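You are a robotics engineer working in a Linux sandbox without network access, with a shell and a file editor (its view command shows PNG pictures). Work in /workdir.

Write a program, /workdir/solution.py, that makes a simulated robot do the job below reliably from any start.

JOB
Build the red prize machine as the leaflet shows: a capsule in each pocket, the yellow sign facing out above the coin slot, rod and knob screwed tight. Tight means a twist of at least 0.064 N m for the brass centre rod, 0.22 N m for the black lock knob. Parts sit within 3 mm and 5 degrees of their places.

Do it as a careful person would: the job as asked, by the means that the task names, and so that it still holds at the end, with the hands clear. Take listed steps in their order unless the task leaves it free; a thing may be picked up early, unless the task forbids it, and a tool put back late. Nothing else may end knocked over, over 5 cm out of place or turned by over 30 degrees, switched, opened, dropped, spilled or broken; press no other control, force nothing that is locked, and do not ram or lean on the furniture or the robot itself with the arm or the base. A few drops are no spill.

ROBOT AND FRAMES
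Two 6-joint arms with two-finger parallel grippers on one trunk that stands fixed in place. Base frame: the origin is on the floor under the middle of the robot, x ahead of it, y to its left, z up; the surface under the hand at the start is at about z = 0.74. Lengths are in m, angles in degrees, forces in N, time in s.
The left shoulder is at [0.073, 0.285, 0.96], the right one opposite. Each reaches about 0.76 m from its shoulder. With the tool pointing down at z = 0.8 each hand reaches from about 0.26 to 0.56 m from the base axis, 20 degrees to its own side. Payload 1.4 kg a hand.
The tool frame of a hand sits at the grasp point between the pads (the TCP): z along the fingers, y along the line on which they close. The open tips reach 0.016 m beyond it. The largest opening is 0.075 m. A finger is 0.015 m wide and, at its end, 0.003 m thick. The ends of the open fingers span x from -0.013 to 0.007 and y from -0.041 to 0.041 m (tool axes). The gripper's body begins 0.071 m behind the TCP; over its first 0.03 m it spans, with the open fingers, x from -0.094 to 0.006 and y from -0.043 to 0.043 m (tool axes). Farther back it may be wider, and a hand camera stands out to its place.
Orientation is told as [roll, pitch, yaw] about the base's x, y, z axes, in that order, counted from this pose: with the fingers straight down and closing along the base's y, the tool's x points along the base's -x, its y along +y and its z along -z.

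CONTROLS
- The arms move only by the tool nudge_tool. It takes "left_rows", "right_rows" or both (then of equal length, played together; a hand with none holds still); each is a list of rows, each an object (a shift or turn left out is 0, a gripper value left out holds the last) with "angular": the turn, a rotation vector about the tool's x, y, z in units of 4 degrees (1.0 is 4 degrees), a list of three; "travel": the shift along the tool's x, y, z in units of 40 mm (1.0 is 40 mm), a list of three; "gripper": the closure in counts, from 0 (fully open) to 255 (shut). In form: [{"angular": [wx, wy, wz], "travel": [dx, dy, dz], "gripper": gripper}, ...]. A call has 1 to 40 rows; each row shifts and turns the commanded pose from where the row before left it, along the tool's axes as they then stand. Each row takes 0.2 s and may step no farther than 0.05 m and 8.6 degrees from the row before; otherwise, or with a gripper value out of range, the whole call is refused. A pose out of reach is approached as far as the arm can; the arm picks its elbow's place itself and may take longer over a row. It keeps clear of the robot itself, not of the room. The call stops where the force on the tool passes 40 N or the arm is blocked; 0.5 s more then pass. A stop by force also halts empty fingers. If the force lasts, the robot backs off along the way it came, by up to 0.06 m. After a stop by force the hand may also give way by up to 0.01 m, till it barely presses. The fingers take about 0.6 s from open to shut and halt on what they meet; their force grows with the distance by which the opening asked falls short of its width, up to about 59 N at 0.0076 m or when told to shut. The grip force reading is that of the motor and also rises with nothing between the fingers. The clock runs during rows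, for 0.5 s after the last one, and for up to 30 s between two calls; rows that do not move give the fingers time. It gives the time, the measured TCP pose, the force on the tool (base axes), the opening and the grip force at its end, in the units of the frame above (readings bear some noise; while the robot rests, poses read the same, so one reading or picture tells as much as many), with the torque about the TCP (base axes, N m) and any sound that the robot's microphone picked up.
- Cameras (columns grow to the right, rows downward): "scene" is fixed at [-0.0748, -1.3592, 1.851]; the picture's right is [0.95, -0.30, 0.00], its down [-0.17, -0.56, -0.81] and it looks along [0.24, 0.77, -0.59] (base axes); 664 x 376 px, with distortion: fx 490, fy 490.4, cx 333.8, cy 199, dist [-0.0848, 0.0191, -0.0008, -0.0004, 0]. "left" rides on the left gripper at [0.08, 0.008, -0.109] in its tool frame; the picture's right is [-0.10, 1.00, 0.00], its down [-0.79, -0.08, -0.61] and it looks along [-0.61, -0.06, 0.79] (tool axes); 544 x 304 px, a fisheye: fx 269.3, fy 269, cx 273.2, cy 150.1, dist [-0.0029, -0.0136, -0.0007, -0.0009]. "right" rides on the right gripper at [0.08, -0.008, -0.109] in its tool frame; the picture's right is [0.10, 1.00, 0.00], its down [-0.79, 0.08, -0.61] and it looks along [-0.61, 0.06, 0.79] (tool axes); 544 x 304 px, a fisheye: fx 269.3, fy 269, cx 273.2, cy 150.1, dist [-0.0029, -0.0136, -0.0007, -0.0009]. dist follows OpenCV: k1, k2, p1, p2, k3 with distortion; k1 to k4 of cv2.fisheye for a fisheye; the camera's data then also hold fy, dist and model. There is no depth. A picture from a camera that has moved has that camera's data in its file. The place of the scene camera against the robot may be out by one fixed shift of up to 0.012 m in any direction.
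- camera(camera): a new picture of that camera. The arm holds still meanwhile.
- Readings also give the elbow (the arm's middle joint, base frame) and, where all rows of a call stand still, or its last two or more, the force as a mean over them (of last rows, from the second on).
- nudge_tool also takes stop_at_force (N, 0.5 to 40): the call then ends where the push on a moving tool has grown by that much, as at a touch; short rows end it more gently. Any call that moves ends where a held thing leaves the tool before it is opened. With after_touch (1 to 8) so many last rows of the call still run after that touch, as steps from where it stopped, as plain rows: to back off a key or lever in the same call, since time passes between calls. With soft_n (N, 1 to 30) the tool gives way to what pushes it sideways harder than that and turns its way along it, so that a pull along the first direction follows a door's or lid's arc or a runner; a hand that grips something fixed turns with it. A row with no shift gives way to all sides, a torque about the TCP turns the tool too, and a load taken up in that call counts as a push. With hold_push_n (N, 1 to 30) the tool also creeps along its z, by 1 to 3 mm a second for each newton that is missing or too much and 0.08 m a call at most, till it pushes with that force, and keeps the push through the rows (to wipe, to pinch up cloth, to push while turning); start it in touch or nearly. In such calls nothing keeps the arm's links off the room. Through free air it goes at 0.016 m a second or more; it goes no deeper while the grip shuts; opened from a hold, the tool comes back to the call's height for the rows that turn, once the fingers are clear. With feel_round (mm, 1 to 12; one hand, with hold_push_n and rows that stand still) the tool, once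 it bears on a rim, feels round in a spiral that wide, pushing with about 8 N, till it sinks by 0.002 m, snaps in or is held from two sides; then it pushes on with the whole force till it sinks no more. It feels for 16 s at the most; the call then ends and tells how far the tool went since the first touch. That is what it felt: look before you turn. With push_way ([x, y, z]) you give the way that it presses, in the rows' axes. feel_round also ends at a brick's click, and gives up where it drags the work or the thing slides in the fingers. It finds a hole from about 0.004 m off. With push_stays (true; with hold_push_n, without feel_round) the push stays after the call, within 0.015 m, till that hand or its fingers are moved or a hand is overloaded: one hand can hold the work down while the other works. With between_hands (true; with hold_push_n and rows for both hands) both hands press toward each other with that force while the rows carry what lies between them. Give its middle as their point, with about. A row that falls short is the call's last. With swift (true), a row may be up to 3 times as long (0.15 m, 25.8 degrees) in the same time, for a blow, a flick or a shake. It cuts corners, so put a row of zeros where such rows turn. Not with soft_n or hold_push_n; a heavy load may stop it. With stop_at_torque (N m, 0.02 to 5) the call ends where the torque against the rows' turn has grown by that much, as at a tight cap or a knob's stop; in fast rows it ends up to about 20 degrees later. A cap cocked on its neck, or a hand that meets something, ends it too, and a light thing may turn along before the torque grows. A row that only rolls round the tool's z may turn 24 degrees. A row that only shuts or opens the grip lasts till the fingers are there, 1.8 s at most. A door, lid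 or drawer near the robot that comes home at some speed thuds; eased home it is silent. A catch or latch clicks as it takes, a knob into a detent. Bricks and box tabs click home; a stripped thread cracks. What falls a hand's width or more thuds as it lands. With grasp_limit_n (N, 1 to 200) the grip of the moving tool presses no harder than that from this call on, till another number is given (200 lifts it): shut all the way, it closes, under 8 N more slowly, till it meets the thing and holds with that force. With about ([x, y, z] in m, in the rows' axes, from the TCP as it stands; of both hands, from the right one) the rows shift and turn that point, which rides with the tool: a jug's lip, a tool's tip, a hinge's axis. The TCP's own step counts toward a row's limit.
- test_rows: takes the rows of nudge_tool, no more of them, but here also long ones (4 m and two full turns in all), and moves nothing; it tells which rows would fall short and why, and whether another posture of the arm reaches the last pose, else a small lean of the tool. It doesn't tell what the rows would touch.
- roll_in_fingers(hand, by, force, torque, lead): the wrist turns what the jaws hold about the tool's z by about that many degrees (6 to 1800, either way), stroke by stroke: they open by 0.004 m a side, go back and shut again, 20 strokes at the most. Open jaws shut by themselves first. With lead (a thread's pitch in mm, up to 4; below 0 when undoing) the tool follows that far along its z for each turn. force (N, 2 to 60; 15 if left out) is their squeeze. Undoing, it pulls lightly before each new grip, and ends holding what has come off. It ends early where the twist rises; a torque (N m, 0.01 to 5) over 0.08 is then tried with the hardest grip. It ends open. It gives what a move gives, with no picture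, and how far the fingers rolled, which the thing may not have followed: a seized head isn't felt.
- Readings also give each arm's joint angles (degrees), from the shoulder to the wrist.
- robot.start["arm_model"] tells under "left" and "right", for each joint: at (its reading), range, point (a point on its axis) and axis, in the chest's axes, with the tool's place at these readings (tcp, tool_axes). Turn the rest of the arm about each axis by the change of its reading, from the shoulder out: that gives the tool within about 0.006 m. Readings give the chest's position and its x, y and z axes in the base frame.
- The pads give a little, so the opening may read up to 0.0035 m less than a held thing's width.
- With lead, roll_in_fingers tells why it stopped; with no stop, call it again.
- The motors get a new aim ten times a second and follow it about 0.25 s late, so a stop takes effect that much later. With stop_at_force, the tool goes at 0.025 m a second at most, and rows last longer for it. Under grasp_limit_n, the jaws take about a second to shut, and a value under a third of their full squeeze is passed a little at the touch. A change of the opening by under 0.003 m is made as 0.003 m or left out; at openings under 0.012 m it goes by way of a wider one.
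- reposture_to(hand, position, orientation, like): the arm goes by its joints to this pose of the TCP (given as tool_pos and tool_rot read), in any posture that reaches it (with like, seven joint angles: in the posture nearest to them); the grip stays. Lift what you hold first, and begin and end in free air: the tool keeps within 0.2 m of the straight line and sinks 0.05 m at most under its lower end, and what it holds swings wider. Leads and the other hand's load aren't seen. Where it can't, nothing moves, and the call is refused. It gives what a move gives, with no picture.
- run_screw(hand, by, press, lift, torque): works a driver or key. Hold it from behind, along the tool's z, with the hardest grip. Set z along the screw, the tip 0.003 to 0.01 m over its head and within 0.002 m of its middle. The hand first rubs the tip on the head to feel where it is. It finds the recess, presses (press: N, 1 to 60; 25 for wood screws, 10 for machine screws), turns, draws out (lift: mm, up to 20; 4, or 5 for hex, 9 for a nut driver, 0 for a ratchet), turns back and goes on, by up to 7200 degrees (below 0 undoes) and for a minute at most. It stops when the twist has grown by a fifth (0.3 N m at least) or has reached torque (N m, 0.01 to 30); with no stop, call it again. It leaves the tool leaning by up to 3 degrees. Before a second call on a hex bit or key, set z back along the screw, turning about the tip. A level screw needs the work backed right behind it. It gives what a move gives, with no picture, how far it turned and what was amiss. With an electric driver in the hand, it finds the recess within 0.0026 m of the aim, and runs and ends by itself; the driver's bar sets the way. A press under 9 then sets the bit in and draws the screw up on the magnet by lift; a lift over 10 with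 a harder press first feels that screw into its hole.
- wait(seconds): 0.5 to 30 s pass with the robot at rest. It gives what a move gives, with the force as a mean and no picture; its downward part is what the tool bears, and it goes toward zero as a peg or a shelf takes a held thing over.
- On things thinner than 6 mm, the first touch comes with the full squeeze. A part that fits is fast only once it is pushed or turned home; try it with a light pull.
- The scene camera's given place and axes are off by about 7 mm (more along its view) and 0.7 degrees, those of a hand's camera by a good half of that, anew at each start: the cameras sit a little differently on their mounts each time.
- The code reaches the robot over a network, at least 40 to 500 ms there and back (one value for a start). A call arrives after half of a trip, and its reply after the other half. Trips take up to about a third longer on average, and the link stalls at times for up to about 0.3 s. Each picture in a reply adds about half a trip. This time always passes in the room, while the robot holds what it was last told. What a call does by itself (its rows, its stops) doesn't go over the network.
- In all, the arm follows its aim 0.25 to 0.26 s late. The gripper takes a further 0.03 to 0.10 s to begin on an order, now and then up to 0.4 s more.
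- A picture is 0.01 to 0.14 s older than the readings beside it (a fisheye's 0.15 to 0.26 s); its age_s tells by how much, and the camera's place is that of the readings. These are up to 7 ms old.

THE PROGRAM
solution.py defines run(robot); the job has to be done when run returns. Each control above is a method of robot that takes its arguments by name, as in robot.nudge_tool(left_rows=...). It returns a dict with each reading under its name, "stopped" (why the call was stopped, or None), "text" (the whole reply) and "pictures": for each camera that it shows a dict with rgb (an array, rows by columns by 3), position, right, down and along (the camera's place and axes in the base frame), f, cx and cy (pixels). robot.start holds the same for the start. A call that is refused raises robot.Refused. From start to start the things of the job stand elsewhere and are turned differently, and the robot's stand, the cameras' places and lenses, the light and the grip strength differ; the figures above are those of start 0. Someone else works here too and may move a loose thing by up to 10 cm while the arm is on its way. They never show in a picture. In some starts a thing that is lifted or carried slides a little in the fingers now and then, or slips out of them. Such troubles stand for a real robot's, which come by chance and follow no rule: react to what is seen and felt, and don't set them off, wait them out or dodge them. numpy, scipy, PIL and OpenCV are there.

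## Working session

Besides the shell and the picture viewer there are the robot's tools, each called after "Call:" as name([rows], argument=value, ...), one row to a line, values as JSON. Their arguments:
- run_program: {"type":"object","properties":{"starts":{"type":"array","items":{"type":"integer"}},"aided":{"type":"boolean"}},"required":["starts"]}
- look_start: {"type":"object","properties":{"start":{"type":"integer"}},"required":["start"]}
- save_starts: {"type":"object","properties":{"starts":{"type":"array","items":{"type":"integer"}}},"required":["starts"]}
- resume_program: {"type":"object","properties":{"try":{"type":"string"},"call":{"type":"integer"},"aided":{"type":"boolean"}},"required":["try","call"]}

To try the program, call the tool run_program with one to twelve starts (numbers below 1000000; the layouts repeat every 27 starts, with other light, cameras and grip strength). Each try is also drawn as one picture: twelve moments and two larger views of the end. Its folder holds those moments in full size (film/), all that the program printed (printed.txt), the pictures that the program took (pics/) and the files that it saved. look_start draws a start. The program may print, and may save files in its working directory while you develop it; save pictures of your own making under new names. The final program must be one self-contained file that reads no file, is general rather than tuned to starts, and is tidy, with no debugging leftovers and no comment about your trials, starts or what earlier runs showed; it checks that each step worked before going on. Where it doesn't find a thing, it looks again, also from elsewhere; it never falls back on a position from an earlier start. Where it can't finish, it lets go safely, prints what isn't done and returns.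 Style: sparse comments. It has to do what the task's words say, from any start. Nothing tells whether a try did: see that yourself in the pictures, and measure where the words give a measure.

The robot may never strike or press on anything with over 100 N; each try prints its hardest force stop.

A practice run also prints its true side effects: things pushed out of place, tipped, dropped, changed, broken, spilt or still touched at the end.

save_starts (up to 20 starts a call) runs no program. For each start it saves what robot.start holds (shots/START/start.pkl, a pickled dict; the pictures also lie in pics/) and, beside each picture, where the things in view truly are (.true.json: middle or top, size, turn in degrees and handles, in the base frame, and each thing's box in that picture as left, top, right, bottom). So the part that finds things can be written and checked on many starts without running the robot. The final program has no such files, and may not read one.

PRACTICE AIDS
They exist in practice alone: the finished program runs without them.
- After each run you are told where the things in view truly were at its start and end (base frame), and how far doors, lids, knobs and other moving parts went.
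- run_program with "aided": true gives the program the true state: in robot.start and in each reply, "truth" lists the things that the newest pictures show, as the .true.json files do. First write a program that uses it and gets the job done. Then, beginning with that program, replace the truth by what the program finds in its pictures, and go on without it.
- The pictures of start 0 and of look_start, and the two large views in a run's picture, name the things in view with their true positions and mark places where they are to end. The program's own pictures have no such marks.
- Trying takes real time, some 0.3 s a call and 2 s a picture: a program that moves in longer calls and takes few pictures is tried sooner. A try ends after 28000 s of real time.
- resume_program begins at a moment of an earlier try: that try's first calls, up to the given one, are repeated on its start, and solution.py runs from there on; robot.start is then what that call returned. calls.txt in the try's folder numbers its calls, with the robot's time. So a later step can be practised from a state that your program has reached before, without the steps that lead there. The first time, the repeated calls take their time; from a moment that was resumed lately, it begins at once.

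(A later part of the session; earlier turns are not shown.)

```bash
cd /workdir && ls && ls src dev && wc -l src/* && cat dev/build.py && cat dev/y1.py && cat dev/devlib.py
```

```text
dev
pics
runs
shots
solution.py
src
start0
tools_show.py
dev:
brief.py
build.py
cal.pkl
cal0.pkl
cal14.pkl
cal7.pkl
core.py
core028.py
core031.py
core032.py
devlib.py
dims.py
drift.py
e1.py
e2.py
e3.py
e4.py
ed.py
exlib.py
f1.py
f2.py
f3.py
f4.py
fails.py
g1.py
g2.py
g3.py
g4.py
g5.py
hv.py
insp.py
k.txt
kin0.py
lay.py
lm.py
m1.py
m2.py
m3.py
m4.py
m5.py
m6.py
me1.py
me2.py
me3.py
me4.py
meas.py
mkset.py
mont.py
ol.py
replay.py
rk.py
seg.py
set028.pkl
slips.py
src_027
src_028
src_030
src_031
src_032
stat.py
sumlog.py
sv.py
t1.py
t2.py
t3.py
tugs.py
vis0.py
w1.py
x1.py
x10.py
x11.py
x12.py
x13.py
x14.py
x15.py
x16.py
x17.py
x18.py
x2.py
x3.py
x4.py
x5.py
x6.py
x7.py
x8.py
x9.py
y1.py

src:
a_head.py
b_kin.py
c_vis.py
c_wfind.py
d_parts.py
d_robot.py
e_room.py
f_rig.py
g_find.py
h_work.py
i_move.py
j_job.py
   106 src/a_head.py
   139 src/b_kin.py
   406 src/c_vis.py
   112 src/c_wfind.py
    80 src/d_parts.py
    50 src/d_robot.py
   156 src/e_room.py
   277 src/f_rig.py
   139 src/g_find.py
   447 src/h_work.py
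   222 src/i_move.py
   140 src/j_job.py
  2274 total
import glob,sys
def source(extra=()):
    return ''.join(open(f).read() for f in sorted(glob.glob('/workdir/src/[a-z]_*.py')))+''.join('\n\n'+open(f).read() for f in extra)
if __name__=='__main__':
    open('/workdir/solution.py','w').write(source(sys.argv[1:]))
    open('/workdir/dev/core.py','w').write(source())
@guarded
def run(robot):
    spy = Spy(robot); rig = Builder(spy)
    steps(rig, spy, STEPS + ['clear_away'])
# ---- dev only
import pickle, time, sys, traceback, copyreg, io
np.set_printoptions(suppress=True, linewidth=200, precision=2)
MMDEG = np.repeat([1e3, 1 / DEG], 3)
class Spy:
    def __init__(s, robot, n=0):
        s.r = robot; s.start = robot.start; s.Refused = robot.Refused; s.n = n; s.truth = {}; s.last = robot.start; s.note(robot.start)
    def note(s, rep):
        t = rep.get('truth')
        if t: s.truth = t['things'] if isinstance(t, dict) else t
    def __getattr__(s, k):
        f = getattr(s.r, k)
        def g(**kw):
            s.n += 1
            rep = f(**kw); s.note(rep)
            if k != 'camera':
                s.last = rep
                ex = [l for l in rep['text'].split('\n') if l and not l.startswith(('left_', 'right_', 'chest', 'time', 'truth', 'left joints', 'right joints'))]
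                if ex or rep['stopped']: print(f'  #{s.n}', k, (' | '.join(ex)).replace('; the commanded pose is now the measured one', '')[:200])
            return rep
        return g
SHAPES = {k: v for k, v in globals().items() if isinstance(v, Shape)}
class P_(pickle.Pickler):
    def persistent_id(s, o):
        if isinstance(o, Spy): return ('spy', 0)
        if isinstance(o, Shape):
            for k, v in SHAPES.items():
                if v is o: return ('shape', k)
        if isinstance(o, type) and globals().get(o.__name__) is o: return ('cls', o.__name__)
    def reducer_override(s, o):
        if type(o) is View: return copyreg._reconstructor, (View, object, None), {**o.__dict__, 'rgb': None, 'image': None, 'hues': None, 'blind': None, 'png': cv2.imencode('.png', o.blind)[1].tobytes()}
        if globals().get(type(o).__name__) is type(o) and not isinstance(o, (Spy, BaseException)) and hasattr(o, '__dict__'): return copyreg._reconstructor, (type(o), object, None), o.__dict__
        return NotImplemented
class U_(pickle.Unpickler):
    spy = None
    def persistent_load(s, p): return s.spy if p[0] == 'spy' else globals()[p[1]]
def vset_(s, d):
    s.__dict__.update(d); s.blind = cv2.imdecode(np.frombuffer(d['png'], np.uint8), 0)
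View.__setstate__ = vset_
_view = Rig.view
def view_(self, arm):
    v = _view(self, arm); v.n = self.robot.n
    return v
Rig.view = view_
def dump(o, name):
    with open(name, 'wb') as f: P_(f).dump(o)
def undump(name, spy=None):
    u = U_(open(name, 'rb')); u.spy = spy
    return u.load()
def checkpoint(o, spy, tag):
    dump((spy.n, o), f'ck_{tag}.pkl'); print(f'[ck {tag} call {spy.n} t={spy.last["time_s"]:.0f} cpu={time.process_time():.0f}]')
def restore(robot, path):
    spy = Spy(robot); spy.n, o = undump(path, spy)
    return spy, o
def things(spy, name): return [t for t in spy.truth if name in t['name']]
def tpose(t): 
    T = yawed(t['yaw'] * DEG, (*t['centre'][:2], t['foot_top_z'][0]))
    return T @ shift(y=0.011) if 'base' in t['name'] else T
def paint(fit, name, sc=2):
    ims = []
    for v in fit.views:
        im = cv2.resize(v.rgb[:, :, ::-1], None, fx=sc, fy=sc, interpolation=cv2.INTER_CUBIC)
        for t in fit.traces:
            if t.view is v:
                for u, s in zip(v.project(apply(t.body.pose, t.local)), t.sure): cv2.circle(im, tuple(int(round(a)) for a in (u + .5) * sc - .5), 1, (0, 255, 0) if s > .4 else (255, 0, 255), -1)
        ims.append(im)
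    cv2.imwrite(name, np.hstack(ims), [cv2.IMWRITE_JPEG_QUALITY, 80])
def populate(rig, spy, truth):
    G = rig.base.pose @ inverse(tpose([t for t in truth if 'base' in t['name']][0]))
    names = {'wheel': WHEEL, 'capsule': CAPSULE, 'rod': ROD, 'post': POST, 'sign': SIGN, 'plain': PANE, 'lid': LID}
    P = {k: [Body(s, G @ tpose(t)) for t in truth if k in t['name']] for k, s in names.items()}
    mid = lambda L: frame(L[0].pose[:3, :3], np.r_[np.mean([b.pos[:2] for b in L], 0), TABLE])
    P['prack'] = [Body(POST_RACK, mid(P['post'] + P['rod']))]; P['grack'] = [Body(PANE_RACK, mid(P['sign'] + P['plain']))]; P['tray'] = [Body(TRAY, mid(P['capsule']))]
    P['knob'] = [Body(KNOB, shift(.531, -.381, .74))]
    for L in P.values(): rig.room.bodies += L
    rig.P = P; rig.room.floor = TABLE
def T0truth(n):
    import json
    return json.load(open(f'/workdir/shots/{n}/pics/000_scene.true.json'))['things']

LOG = []
_play = Rig.play
def play_(self, arm, path, opening=None, **kw):
    ok = _play(self, arm, path, opening, **kw)
    LOG.append((self.robot.n, arm.name, np.array(path[-1]), np.zeros(6), arm.joints.copy(), self.robot.last[arm.name + '_contact_force'], self.robot.last[arm.name + '_moment'], arm.opening))
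    return ok
Rig.play = play_
def note_(self, tag, fit=None, part=None, off=None):
    if not hasattr(self, 'robot'): return
    n = self.robot.n; out = [f'#{n}', tag]
    if tag == 'SNAP': return dump((self, fit), f's{n:04d}.pkl')
    if fit is not None:
        paint(fit, f'f{n:04d}_{tag.split()[0]}.jpg')
        if part is not None: out += [part.name, ' '.join('%.2f/%d' % fit.support(part, v) for v in fit.views)]
    if off is not None: out.append(' '.join('%.1f' % v for v in off * MMDEG))
    if part is not None and self.robot.truth and things(self.robot, 'base'):
        B = tpose(things(self.robot, 'base')[0]); mine = apply(inverse(self.base.pose), part.middle)
        c = [(np.linalg.norm(apply(inverse(B), t['centre']) - mine), t) for t in self.robot.truth]
        d, t = min(c, key=lambda a: a[0])
        if d < 0.02: out += ['err', ' '.join('%.1f' % v for v in (apply(inverse(B), t['centre']) - mine) * 1e3), 'tilt', t['tilt']]
    print(*out)
Finder.note = note_
def guarded(f):
    def run(robot):
        out = sys.stdout; sys.stdout = open('log.txt', 'w', buffering=1)
        try: f(robot)
        except Exception: traceback.print_exc(limit=-4, file=sys.stdout)
        finally:
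            pickle.dump(LOG, open('play.pkl', 'wb')); sys.stdout.close(); sys.stdout = out
            print(*[l[:110] for l in open('log.txt').read().split('\n')[-2:-1]], sep='\n')
    return run

STEPS = 'prepare wheel capsules rod posts panes lid knob'.split()
def steps(rig, spy, names):
    for k in names:
        getattr(rig, k)(); checkpoint(rig, spy, k)
```

```bash
cd /workdir && cat src/a_head.py src/b_kin.py src/d_parts.py src/d_robot.py src/e_room.py
```

```text
"""Builds the prize machine: wheel, capsules, rod, posts, panes, lid, knob.

Each arm is calibrated from pictures of the base. Parts are found and followed by fitting
their edges in the hand cameras' pictures, on the table, in the fingers and on the machine.
"""
import itertools
import math
import os
from collections import namedtuple
from contextlib import suppress

os.environ.setdefault("OPENBLAS_NUM_THREADS", "1")

import cv2
import numpy as np
from scipy.sparse import coo_matrix
from scipy.sparse.csgraph import dijkstra
from scipy.spatial.transform import Rotation

DEG = math.pi / 180
TABLE = 0.74
UP = np.array([0.0, 0.0, 1.0])
HANDS = ("left", "right")


class Trouble(Exception):
    """A step did not work."""


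# ---------------------------------------------------------------- poses

def frame(rot=None, pos=(0, 0, 0)):
    T = np.eye(4)
    if rot is not None:
        T[:3, :3] = rot
    T[:3, 3] = pos
    return T


def inverse(T):
    return frame(T[:3, :3].T, -T[:3, :3].T @ T[:3, 3])


def apply(T, points):
    return np.asarray(points) @ T[:3, :3].T + T[:3, 3]


def rotation(vector):
    return cv2.Rodrigues(np.array(vector, float))[0]


def rotvec(rot):
    return Rotation.from_matrix(rot).as_rotvec()


def shift(x=0.0, y=0.0, z=0.0):
    return frame(pos=(x, y, z))


def yawed(angle, pos=(0, 0, 0)):
    return frame(rotation(UP * angle), pos)


def pitched(angle):
    return frame(rotation([0, angle, 0]))


def nudged(T, twist, centre=None):
    """T shifted by twist[:3] and turned by twist[3:] about centre, in base axes."""
    centre = T[:3, 3] if centre is None else centre
    rot = rotation(twist[3:])
    return frame(rot, centre + twist[:3] - rot @ centre) @ T


def twist_between(A, B, centre=None):
    centre = A[:3, 3] if centre is None else centre
    D = B @ inverse(A)
    return np.r_[apply(D, centre) - centre, rotvec(D[:3, :3])]


def heading(T):
    return math.atan2(T[1, 0] - T[0, 1], T[0, 0] + T[1, 1])


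def lean(T):
    return math.acos(min(1.0, max(-1.0, T[2, 2])))


def wrap(angle, period=2 * math.pi):
    return (angle + period / 2) % period - period / 2


def unit(v):
    return v / (np.linalg.norm(v, axis=-1, keepdims=True) + 1e-12)


def skew(v):
    return np.array([[0, -v[2], v[1]], [v[2], 0, -v[0]], [-v[1], v[0], 0]])


def spread(*sigmas):
    """One-sigma twists (columns) from shifts in mm and turns in degrees."""
    return np.diag(np.array(sigmas, float) * np.repeat([0.001, DEG], 3))


DOWN = frame(np.diag([-1.0, 1.0, -1.0]))


# ---------------------------------------------------------------- kinematics

UPPER_ARM, FOREARM, FOREARM_RISE, WRIST = 0.264, 0.245, 0.06, 0.074
STRAIGHT = math.atan2(FOREARM_RISE, FOREARM)
SHOULDER = np.array([0.02, 0.96])
TCP_FROM_WRIST = np.array([0.044, 0.0, 0.1663])
JOINT_RANGE = np.radians([[-148, 173], [-88, 118], [2, 175], [-88, 88], [2, 178], [-118, 118]])
STIFFNESS = np.array([80.0, 80.0, 80.0, 10.0, 10.0, 10.0])
STICKING = np.radians([0.2, 0.5, -0.6, 0.35, 0.3, 0.3])
CAL_MEAN = np.r_[np.zeros(6), np.radians([0.4, 0.5, 0.2]), np.zeros(11)]
CAL_SIGMA = np.r_[np.radians([1.0, 0.8, 1.2, 3, 3, 4, 0.5, 0.4, 0.3]), [0.003] * 3, [0.3 * DEG] * 3,
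                  0.01, 0.007, 0.004, [0.4 * DEG] * 2]


def about(axis, angles):
    i, j = (axis + 1) % 3, (axis + 2) % 3
    rot = np.zeros(np.shape(angles) + (3, 3))
    rot[..., axis, axis] = 1
    rot[..., i, i] = rot[..., j, j] = np.cos(angles)
    rot[..., j, i] = np.sin(angles)
    rot[..., i, j] = -np.sin(angles)
    return rot


class Arm:
    """One arm. Joint angles are counted as on the right arm; cal holds how the readings err:
    six joint offsets, three sags, the camera's shift and turn, the arm's shift and lean."""

    def __init__(self, name):
        self.name = name
        self.side = 1 if name == "left" else -1
        self.foot = np.array([0.06, 0.3 * self.side, 0.0])
        self.range = JOINT_RANGE.copy()
        if self.side > 0:
            self.range[0] = -self.range[0, ::-1]
        self.cal = CAL_MEAN.copy()
        self.mounts = []
        self.joints = self.aim = self.command = self.mount = self.window = None
        self.held = self.grasp = self.source = None
        self.opening = 0.075
        self.adrift = False

    def chain(self, q):
        """The tool's pose, and the places of shoulder, elbow, both wrist joints and the motor beside them."""
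        swing = about(2, q[..., 0])
        out, pitch = swing[..., 0], q[..., 1] + q[..., 2]
        shoulder = self.foot + out * SHOULDER[0] + UP * SHOULDER[1]
        elbow = shoulder + (swing @ about(1, q[..., 1]))[..., 2] * UPPER_ARM
        bend = elbow + swing @ about(1, pitch - math.pi / 2) @ [FOREARM, 0, FOREARM_RISE]
        rot = swing @ about(1, pitch + q[..., 3] - math.pi)
        wrist = bend - rot[..., 2] * WRIST
        T = np.zeros(q.shape[:-1] + (4, 4))
        T[..., :3, :3] = rot @ about(0, math.pi / 2 - q[..., 4]) @ about(2, -q[..., 5]) @ DOWN[:3, :3]
        T[..., :3, 3] = wrist + T[..., :3, :3] @ TCP_FROM_WRIST
        T[..., 3, 3] = 1
        return T, np.stack([shoulder, elbow, bend, wrist, wrist + rot[..., 0] * 0.07], -2)

    def forward(self, q):
        return self.chain(q)[0]

    def backward(self, T):
        """Joint angles for poses; NaN where the arm is too short."""
        wrist = T[..., :3, 3] - T[..., :3, :3] @ TCP_FROM_WRIST - self.foot
        swing = np.arctan2(wrist[..., 1], wrist[..., 0])
        rot = about(2, -swing) @ T[..., :3, :3] @ DOWN[:3, :3]
        sway = np.arcsin(np.clip(rot[..., 1, 2], -1, 1))
        pitch = np.arctan2(rot[..., 0, 2], rot[..., 2, 2])
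        roll = np.arctan2(-rot[..., 1, 0], rot[..., 1, 1])
        r = np.hypot(wrist[..., 0], wrist[..., 1]) + WRIST * np.sin(pitch) - SHOULDER[0]
        z = wrist[..., 2] + WRIST * np.cos(pitch) - SHOULDER[1]
        fore, span = math.hypot(FOREARM, FOREARM_RISE), np.hypot(r, z)
        stretch = (span ** 2 - UPPER_ARM ** 2 - fore ** 2) / (2 * UPPER_ARM * fore)
        fold = np.where(stretch < 1.02, np.arccos(np.clip(stretch, -1, 1)), np.nan)
        lift = np.arctan2(r, z) - np.arctan2(fore * np.sin(fold), UPPER_ARM + fore * np.cos(fold))
        elbow = fold + STRAIGHT
        bend = wrap(pitch + math.pi - lift - elbow)
        return np.stack([swing, lift, elbow, bend, math.pi / 2 + sway, roll], -1)

    def error(self, q, cal=None):
        cal = self.cal if cal is None else cal
        pitch = q[..., 1] + q[..., 2] + q[..., 3] - math.pi
        error = np.zeros(q.shape) + cal[:6]
        error[..., 1] += cal[6] * np.sin(q[..., 1])
        error[..., 3] -= cal[7] * np.sin(pitch)
        error[..., 4] += cal[8] * np.cos(q[..., 4])
        return error

    def stand(self, cal=None):
        cal = self.cal if cal is None else cal
        return nudged(np.eye(4), np.r_[cal[15:], 0], self.foot + UP * SHOULDER[1])

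    def tool(self, q=None, cal=None):
        """Where the tool truly is at these readings."""
        q = self.joints if q is None else q
        return self.stand(cal) @ self.forward(q + self.error(q, cal))

    def solve(self, T):
        """The readings at which the tool truly is at T."""
        q = self.backward(inverse(self.stand()) @ T)
        return q - self.error(q - self.cal[:6])

    def margin(self, q):
        """Degrees to the nearest joint stop, 1.5 mm of spare reach counting as one; negative out of reach."""
        spare = 129 * (1 - np.cos(np.maximum(q[..., 2] - STRAIGHT, 0))) - 1.5
        stops = np.minimum(q - self.range[:, 0], self.range[:, 1] - q).min(-1) / DEG
        return np.nan_to_num(np.minimum(stops, spare / 1.5), nan=-90.0)

    def lens(self, cal=None):
        """The camera's pose in the tool frame."""
        cal = self.cal if cal is None else cal
        return self.mount @ frame(rotation(cal[12:15]), cal[9:12])

    def note_mount(self, mount):
        self.mounts.append(twist_between(self.mount, mount) if self.mounts else np.zeros(6))
        step = self.mounts[-1] / len(self.mounts)
        self.mount = mount if self.mount is None else nudged(self.mount, step)

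    def jacobian(self, q, centre):
        """The tool's twist about centre for a radian of each joint (columns)."""
        T = self.tool(q + 1e-5 * np.eye(7, 6))
        rates = (T[:6] @ inverse(T[6]) - np.eye(4)) / 1e-5
        return np.vstack([(rates @ np.r_[centre, 1])[:, :3].T, rates[:, 2, 1], rates[:, 0, 2], rates[:, 1, 0]])

    def play(self, q, centre):
        """One-sigma twists about centre by which the hand may lie off its calibrated pose."""
        turns = self.jacobian(q, centre) * np.radians([0.1, 0.08, 0.1, 0.25, 0.25, 0.3])
        return np.hstack([turns, spread(0.4, 0.4, 0.4, 0.05, 0.05, 0.05)])

    def strain(self, q, centre, force, torque=(0, 0, 0)):
        """How far beyond q the joints must aim for the tool to exert this at centre."""
        return self.jacobian(q, centre).T @ np.r_[force, torque] / STIFFNESS

    def burden(self, q):
        """How far beyond q the joints must aim to bear the held part."""
        if not self.held:
            return np.zeros(6)
        return self.strain(q, apply(self.tool(q) @ self.grasp, self.held.shape.middle), UP * self.held.shape.weight)


# ---------------------------------------------------------------- the kit (origins at the foot, z up)

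DECK, DRIVE_TOP, CORNER, POCKET = 0.092, 0.102, 0.057, 0.03
QUARTERS = np.arange(4) * math.pi / 2
CORNERS = [(x, y) for x in (-CORNER, CORNER) for y in (-CORNER, CORNER)]


def grooved(z):
    side = [(-7, -7), (-2.2, -7), (-2.2, -3.7), (2.2, -3.7), (2.2, -7)]
    return outline([tuple(apply(yawed(a), (x / 1000, y / 1000, z))) for a in QUARTERS for x, y in side], 0.002)


def block(name, hx, hy, height, slots=(), grain=2.0):
    return Shape(name, [rectangle(hx, hy, height), rectangle(hx, hy, 0, 0.008), *slots], [Box(hx, hy, 0, height)], grain=grain)


BASE = Shape("base", [rectangle(0.07, 0.07, DECK), rectangle(0.07, 0.07, 0.002, 0.006), uprights(0.07, 0.07, 0, DECK, 0.006),
              rectangle(0.0112, 0.0112, DRIVE_TOP, 0.003), circle(0.004, DRIVE_TOP)]
             + [rectangle(0.0077, 0.0077, DECK, 0.003, x, y) for x, y in CORNERS],
             [Box(0.07, 0.07, 0, DECK), Box(0.011, 0.011, DECK, DRIVE_TOP),
              Box(0.034, 0.002, 0.002, 0.087, y=-0.072), Box(0.025, 0.011, 0.04, 0.07, y=-0.081)])
WHEEL = Shape("wheel", [circle(0.0491, 0.014), circle(0.0491, 0, 0.006), circle(0.012, 0.0359), circle(0.0065, 0.0359, 0.002)]
              + [circle(0.0148, 0.014, 0.003, POCKET * math.cos(a), POCKET * math.sin(a)) for a in QUARTERS],
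              [Cylinder(0.049, 0, 0.014, sides=False), Cylinder(0.012, 0.014, 0.036)], 0.9)
CAPSULE = Shape("capsule", [circle(0.0139, 0.001, 0.002), circle(0.0139, 0.01, 0.002)],
                [Cylinder(0.0139, 0, 0.01), Ball(0.0093, 0.016), Cylinder(0.0137, 0.01, 0.0195, clear=True),
                 Ball(0.0137, 0.0195, clear=True)], 0.1, yellowness)
ROD = Shape("rod", [circle(0.0037, 0, 0.002), circle(0.0057, 0.0077, 0.002), circle(0.0057, 0.12, 0.002), circle(0.0037, 0.133, 0.002)],
            [Cylinder(0.0037, 0, 0.0077), Cylinder(0.00575, 0.0077, 0.12), Cylinder(0.0038, 0.12, 0.133)], 1.1, yellowness)
POST = Shape("post", [grooved(0.124), grooved(0), uprights(0.0068, 0.0068, 0, 0.124), uprights(0.0021, 0.0068, 0, 0.124, 0.008),
                      uprights(0.0068, 0.0021, 0, 0.124, 0.008)], [Box(0.0069, 0.0069, 0, 0.1234)], 0.55)
PANE_EDGES = [rectangle(0.053, 0.0014, z) for z in (0, 0.0063, 0.0939, 0.1)] + [uprights(0.053, 0.0015, 0.006, 0.094, 0.006)]
PANE_SOLIDS = [Box(0.053, 0.0015, 0, 0.0063), Box(0.053, 0.0015, 0.0939, 0.1), Box(0.052, 0.0015, 0, 0.093, clear=True)]
PANE = Shape("pane", PANE_EDGES, PANE_SOLIDS, 0.45, blueness)
SIGN = Shape("sign pane", PANE_EDGES + [outline([(x, -0.0017, z) for x, z in
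                                    ((-0.0425, 0.046), (0.0425, 0.046), (0.0425, 0.087), (-0.0425, 0.087))])],
             PANE_SOLIDS + [Box(0.042, 0.0002, 0.0465, 0.0865, y=-0.0015)], 0.45,
             lambda rgb: np.maximum(blueness(rgb), yellowness(rgb)))
LID = Shape("lid", [rectangle(0.0698, 0.0698, 0.0098), rectangle(0.0698, 0.0698, 0), circle(0.0166, 0.0278), circle(0.0064, 0.028, 0.002)],
            [Box(0.07, 0.07, 0, 0.0098), Cylinder(0.0168, 0.0098, 0.0275)], 3.0)
KNOB = Shape("knob", [circle(0.015, 0, 0.002), circle(0.015, 0.016), circle(0.0132, 0.0185, 0.002)],
             [Cylinder(0.015, 0, 0.016), Cylinder(0.0132, 0.016, 0.0185, sides=False)], 0.3)
POST_RACK = block("post rack", 0.096, 0.03, 0.035)
PANE_ROW = (-0.054, -0.018, 0.018, 0.054)
PANE_RACK = block("pane rack", 0.0663, 0.071, 0.022, [rectangle(0.054, 0.0026, 0.022, 0.01, y=y) for y in PANE_ROW], 3.0)
TRAY = block("capsule tray", 0.099, 0.0285, 0.011)

WARM = (WOOD, YELLOW)
SLOTS = {POST_RACK: [(POST, shift(x, 0, 0.005)) for x in (-0.072, -0.036, 0, 0.036)] + [(ROD, shift(0.072, 0, 0.005))],
         PANE_RACK: [(shape, shift(0, y, 0.005)) for shape, y in zip((SIGN, PANE, PANE, PANE), PANE_ROW)],
         TRAY: [(CAPSULE, shift(x, 0, 0.004)) for x in (-0.0705, -0.0235, 0.0235, 0.0705)]}


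def spots(radius, z, places):
    return np.vstack([circle(radius, z, 0.008, x, y) for x, y in places])


def bars(z, ys):
    return np.vstack([line((-0.055, y, z), (0.055, y, z), 0.018) for y in ys])


CAPSULE_ROW = [(x, 0) for x in (-0.0705, -0.0235, 0.0235, 0.0705)]
PATTERNS = {
    LID: Pattern(90, ((RED,), 1, rectangle(0.064, 0.064, 0.01, 0.016)), ((RED,), -1, rectangle(0.08, 0.08, 0.01, 0.02))),
    WHEEL: Pattern(90, ((WHITE,), 0.6, circle(0.046, 0.014, 0.014)), ((WHITE,), -0.6, circle(0.057, 0.014, 0.018)),
                   ((DARK, BLACK), 0.5, spots(0.009, 0.014, [(POCKET, 0), (0, POCKET), (-POCKET, 0), (0, -POCKET)])),
                   ((DARK, BLACK), -0.5, circle(0.046, 0.014, 0.014))),
    KNOB: Pattern(1, ((BLACK,), 0.5, circle(0.01, 0.014, 0.005)), ((BLACK, DARK), 0.5, circle(0.01, 0.014, 0.005)),
                  ((BLACK, DARK), -1, circle(0.026, 0.014, 0.012))),
    TRAY: Pattern(180, (WARM, 1, spots(0.006, 0.018, CAPSULE_ROW)), (WARM, -0.6, rectangle(0.1, 0.025, 0.018, 0.02)),
                  (WARM, -0.4, spots(0.002, 0.018, [(-0.047, 0), (0, 0), (0.047, 0)]))),
    POST_RACK: Pattern(360, (WARM, 0.8, rectangle(0.09, 0.024, 0.035, 0.014)), (WARM, -0.8, rectangle(0.107, 0.041, 0.035, 0.018)),
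                       ((GOLD,), 0.2, [(0.072, 0, 0.115)]), ((GOLD,), 0.2, [(0.072, 0, 0.07)])),
    PANE_RACK: Pattern(360, ((BLUE,), 0.7, bars(0.102, PANE_ROW)), ((BLUE,), -0.4, bars(0.102, (-0.036, 0, 0.036))),
                       (WARM, 0.5, rectangle(0.06, 0.065, 0.022, 0.02)), (WARM, -0.5, rectangle(0.077, 0.082, 0.022, 0.022)),
                       ((GOLD,), 0.3, line((-0.045, -0.055, 0.072), (0.045, -0.055, 0.072), 0.018))),
}
PORTABLE = (WHEEL, KNOB, LID)


# ---------------------------------------------------------------- the robot's bulk

FINGER = np.array([[16, 8, 3], [9, 11, 5], [2, 14, 7], [-6, 20, 9], [-14, 27, 11], [-22, 34, 14], [-31, 42, 17],
                   [-42, 56, 22], [-52, 80, 26], [-58, 94, 29], [-71, 94, 29]]) / 1000
HAND_BALLS = np.array([(x, y, -86, 19) for x in (-80, -56, -32, -8) for y in (-28, 0, 28)]
                      + [(-44, 0, -120, 38), (-44, 0, -150, 38), (4, 0, -122, 16), (28, 0, -122, 16),
                         (54, 0, -120, 16), (84, 0, -118, 24)]) / 1000
STAND = Body(Shape("stand", [np.zeros((0, 6))], [Box(0.15, 0.42, 0.6, 0.92, x=-0.02), Box(0.06, 0.08, 0.9, 1.6, x=-0.04)]),
             np.eye(4))


def finger_pieces(opening):
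    """Convex pieces of both fingers and of the slide that bears them, in the tool frame."""
    pieces = []
    for side in (-1, 1):
        rings = [[(x, side * (opening / 2 + y), z) for x in (0.006, -reach) for y in (0, thick)]
                 for z, reach, thick in FINGER]
        pieces += [np.array(a + b) for a, b in zip(rings, rings[1:])]
    for y in np.linspace(-0.066, 0.044, 6):
        pieces.append(np.array(list(itertools.product((0.008, -0.094), (y, y + 0.022), (-0.06, -0.1)))))
    return pieces


def finger_points(opening):
    return np.array([(x, side * (opening / 2 + y), z, 0) for side in (-1, 1) for z, reach, thick in FINGER
                     for x in np.linspace(0.006, -reach, 2 + int(reach / 0.011)) for y in (0, thick)])


def carried(T, balls):
    """Balls given in the tool frame, at each of the tool poses T."""
    points = balls[:, :3] @ np.swapaxes(T[..., :3, :3], -1, -2) + T[..., None, :3, 3]
    return np.concatenate([points, np.broadcast_to(balls[:, 3:], points.shape[:-1] + (1,))], -1)


def link_balls(arm, q):
    shoulder, elbow, bend, wrist, motor = np.moveaxis(apply(arm.stand(), arm.chain(q + arm.error(q))[1]), -2, 0)
    points = [shoulder + (elbow - shoulder) * t for t in (0.5, 0.75, 1)]
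    points += [elbow + (bend - elbow) * t for t in (0.2, 0.4, 0.6, 0.8, 1)] + [wrist, motor, motor + 0.3 * (bend - wrist)]
    points = np.stack(points, -2)
    return np.concatenate([points, np.broadcast_to([[0.048]] * 8 + [[0.042]] * 3, points.shape[:-1] + (1,))], -1)


def rough_balls(arm, q, opening):
    """A coarse hull of the whole arm, for keeping the arms apart."""
    fingers = [(x, side * (opening / 2 + y), z, r) for side in (-1, 1) for x, y, z, r in
               ((-0.003, 0.002, 0.005, 0.012), (-0.012, 0.006, -0.02, 0.02), (-0.02, 0.012, -0.05, 0.028),
                (-0.065, 0.012, -0.06, 0.028))]
    return np.concatenate([carried(arm.tool(q), np.vstack([fingers, HAND_BALLS])), link_balls(arm, q)], -2)


# ---------------------------------------------------------------- free space

LEAFLET_END = -0.25


class Room:
    """What stands on the table, and ways for the arms between it."""

    def __init__(self, arms):
        self.arms = arms
        self.bodies = []
        self.floor, self.wall, self.bounds = TABLE + 0.145, 0.66, None
        self.rng = np.random.default_rng(1)

    def stake_out(self):
        """The things all stand on the table and before the leaflet, so the space between them is safe."""
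        points, large = (np.vstack([body.skin for body in self.bodies if body.shape is not but]) for but in (None, KNOB))
        self.floor, self.wall = TABLE, large[large[:, 1] > LEAFLET_END, 0].max() + 0.03
        self.bounds = points[:, :2].min(0) - 0.03, points[:, :2].max(0) + 0.03

    def elbowroom(self, outlines, points, bounded=True):
        """How far points on the table are from these outlines and from the bounds."""
        step, (low, high) = 0.0025, self.bounds
        xs, ys = np.meshgrid(*(np.arange(a, b, step) for a, b in zip(low, high)))
        free = (np.pad(((xs < self.wall - 0.01) | (ys < LEAFLET_END))[1:-1, 1:-1], 1) | (not bounded)).astype(np.uint8)
        for outline in outlines:
            cv2.fillConvexPoly(free, cv2.convexHull(((outline[:, :2] - low) / step).round().astype(np.int32)), 0)
        cells = ((points[..., :2] - low) / step).round().astype(int).clip(0, np.array(free.shape[::-1]) - 1)
        return cv2.distanceTransform(free, cv2.DIST_L2, 5)[cells[..., 1], cells[..., 0]] * step

    def other(self, arm):
        return next(a for a in self.arms if a is not arm)

    def standing(self, but=()):
        held = [arm.held for arm in self.arms]
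        return [b for b in self.bodies if b not in held and b not in but]

    def gaps(self, balls, bodies, far=0.06):
        """For each row of balls, the least distance to the bodies."""
        flat = balls.reshape(-1, 4)
        gaps = np.full(len(flat), far)
        for body in bodies:
            offset = flat[:, :3] - body.middle
            near = np.flatnonzero(np.einsum("ij,ij->i", offset, offset) < (body.shape.size + gaps + flat[:, 3]) ** 2)
            if len(near):
                gaps[near] = np.minimum(gaps[near], body.distance(flat[near, :3]) - flat[near, 3])
        return gaps.reshape(balls.shape[:-1]).min(-1)

    def clearance(self, arm, q, opening=None, but=(), loaded=True, alone=False):
        """The room left round the arm, with what it holds, at each row of joint readings."""
        q = np.atleast_2d(q)
        opening = arm.opening if opening is None else opening
        hand = [finger_points(opening), HAND_BALLS]
        if loaded and arm.held:
            skin = apply(arm.grasp, arm.held.shape.skin)
            hand.append(np.c_[skin, np.zeros(len(skin))])
        balls = np.concatenate([carried(arm.tool(q), np.vstack(hand)), link_balls(arm, q)[:, 3:]], 1)
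        room = np.minimum(self.gaps(balls, self.standing(but) + [STAND]), (balls[..., 2] - balls[..., 3]).min(1) - self.floor)
        wall = self.wall + 0.3 * (balls[..., 2] - TABLE) + 2 * np.maximum(LEAFLET_END - balls[..., 1], 0)
        room = np.minimum(room, (wall - balls[..., 0] - balls[..., 3]).min(1))
        shoulder, elbow = np.moveaxis(arm.chain(q)[1][:, :2, None], 1, 0)
        offsets, bone = balls[:, :-8, :3] - shoulder, unit(elbow - shoulder)
        offsets = offsets - bone * (offsets * bone).sum(-1, keepdims=True).clip(-0.03, UPPER_ARM)
        room = np.minimum(room, (np.linalg.norm(offsets, axis=-1) - balls[:, :-8, 3]).min(1) - 0.05)
        other = self.other(arm)
        if not alone:
            mine, theirs = rough_balls(arm, q, opening), rough_balls(other, other.joints, other.opening)
            if loaded and arm.held:
                mine = np.concatenate([mine, carried(arm.tool(q), hand[2][::4])], 1)
            squares = (mine[..., :3] ** 2).sum(-1)[..., None] + (theirs[:, :3] ** 2).sum(1) - 2 * mine[..., :3] @ theirs[:, :3].T
            apart = np.sqrt(np.maximum(squares, 0)) - mine[..., 3:] - theirs[:, 3]
            room = np.minimum(room, apart.min((1, 2)) - 0.02)
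            if other.held:
                room = np.minimum(room, self.gaps(balls, [other.held]))
        return room

    def between(self, arm, a, b, step=0.012):
        return np.linspace(a, b, 2 + int(self.effort(a, b) / step))

    @staticmethod
    def effort(a, b):
        return np.linalg.norm((b - a) * [0.45, 0.4, 0.35, 0.22, 0.2, 0.1], axis=-1)

    def passable(self, arm, a, b, wanted):
        """Whether the straight way in joint space is free; wanted(q) is the room asked for."""
        way = self.between(arm, a, b)[1:-1]
        for some in (way[2::5], np.delete(way, np.s_[2::5], 0)):
            if len(some) and (self.clearance(arm, some) < wanted(some)).any():
                return False
        return True

    def route(self, arm, goal, room):
        """Joint readings to pass through on a way to goal that leaves this much room, or None."""
        ends = np.array([arm.joints, goal])
        tight = np.minimum(self.clearance(arm, ends), room) - 0.002

        def wanted(q):
            return np.minimum((tight + 0.25 * self.effort(q[:, None], ends)).min(1), room)

        if self.passable(arm, *ends, wanted):
            return ends
        tools = arm.tool(ends)
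        nodes = [arm.solve(shift(z=z) @ T @ shift(z=-back)) for T in tools for z in (0, 0.03, 0.07, 0.12) for back in (0, 0.04)]
        blend = self.rng.uniform(-0.1, 1.1, (120, 1))
        nodes += list(ends[0] + (ends[1] - ends[0]) * blend + [0, -0.15, -0.15, 0, 0, 0]
                      + self.rng.normal(0, 1, (120, 6)) * [0.25, 0.25, 0.25, 0.3, 0.2, 0.3])
        nodes = np.array(nodes)
        nodes = nodes[arm.margin(nodes) > 3]
        nodes = np.vstack([ends, nodes[self.clearance(arm, nodes) > wanted(nodes)][:70]])
        cost = self.effort(nodes[:, None], nodes[None]) + 0.03
        checked = {(0, 1): False}
        cost[0, 1] = cost[1, 0] = np.inf
        while len(checked) < 250:
            before = dijkstra(cost, indices=0, return_predecessors=True)[1]
            if before[1] < 0:
                return None
            chain = [1]
            while chain[-1]:
                chain.append(before[chain[-1]])
            for a, b in zip(chain, chain[1:]):
                key = (min(a, b), max(a, b))
                if key not in checked:
                    checked[key] = self.passable(arm, nodes[a], nodes[b], wanted)
                if not checked[key]:
                    cost[a, b] = cost[b, a] = np.inf
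                    break
            else:
                return nodes[chain[::-1]]
        return None

    def outlooks(self, arm, target, distance, elevation, stray, count):
        """Joint readings from which the camera has target near the spot above the fingers, and the camera's poses."""
        draw = self.rng.uniform
        rays = about(2, draw(-math.pi, math.pi, count)) @ about(1, math.pi / 2 + draw(*elevation, count) * DEG)
        off = about(1, draw(-stray, stray, count) * DEG) @ about(0, -draw(13 - stray / 3, 18, count) * DEG)
        cameras = np.tile(np.eye(4), (count, 1, 1))
        cameras[:, :3, :3] = rays @ about(2, draw(-math.pi, math.pi, count)) @ off
        cameras[:, :3, 3] = target - rays[..., 2] * draw(*distance, (count, 1))
        q = arm.solve(cameras @ inverse(arm.lens()))
        good = arm.margin(q) > 6
        return q[good], cameras[good]

    def exposed(self, arm, eye, points, but=()):
        """The share of points that neither the things nor the other arm hide from eye."""
        other = self.other(arm)
        balls = rough_balls(other, other.joints, other.opening)
        rays, offsets = points - eye, balls[:, :3] - eye
        along = unit(rays) @ offsets.T
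        hidden = (((offsets ** 2).sum(1) - along ** 2 < balls[:, 3] ** 2) & (along > 0)
                  & (along < np.linalg.norm(rays, axis=1)[:, None])).any(1)
        for body in self.standing(but):
            if np.linalg.norm(body.middle - points.mean(0)) < 0.3:
                hidden |= body.hides(eye, points, -0.0005)
        return 1 - hidden.mean()
```

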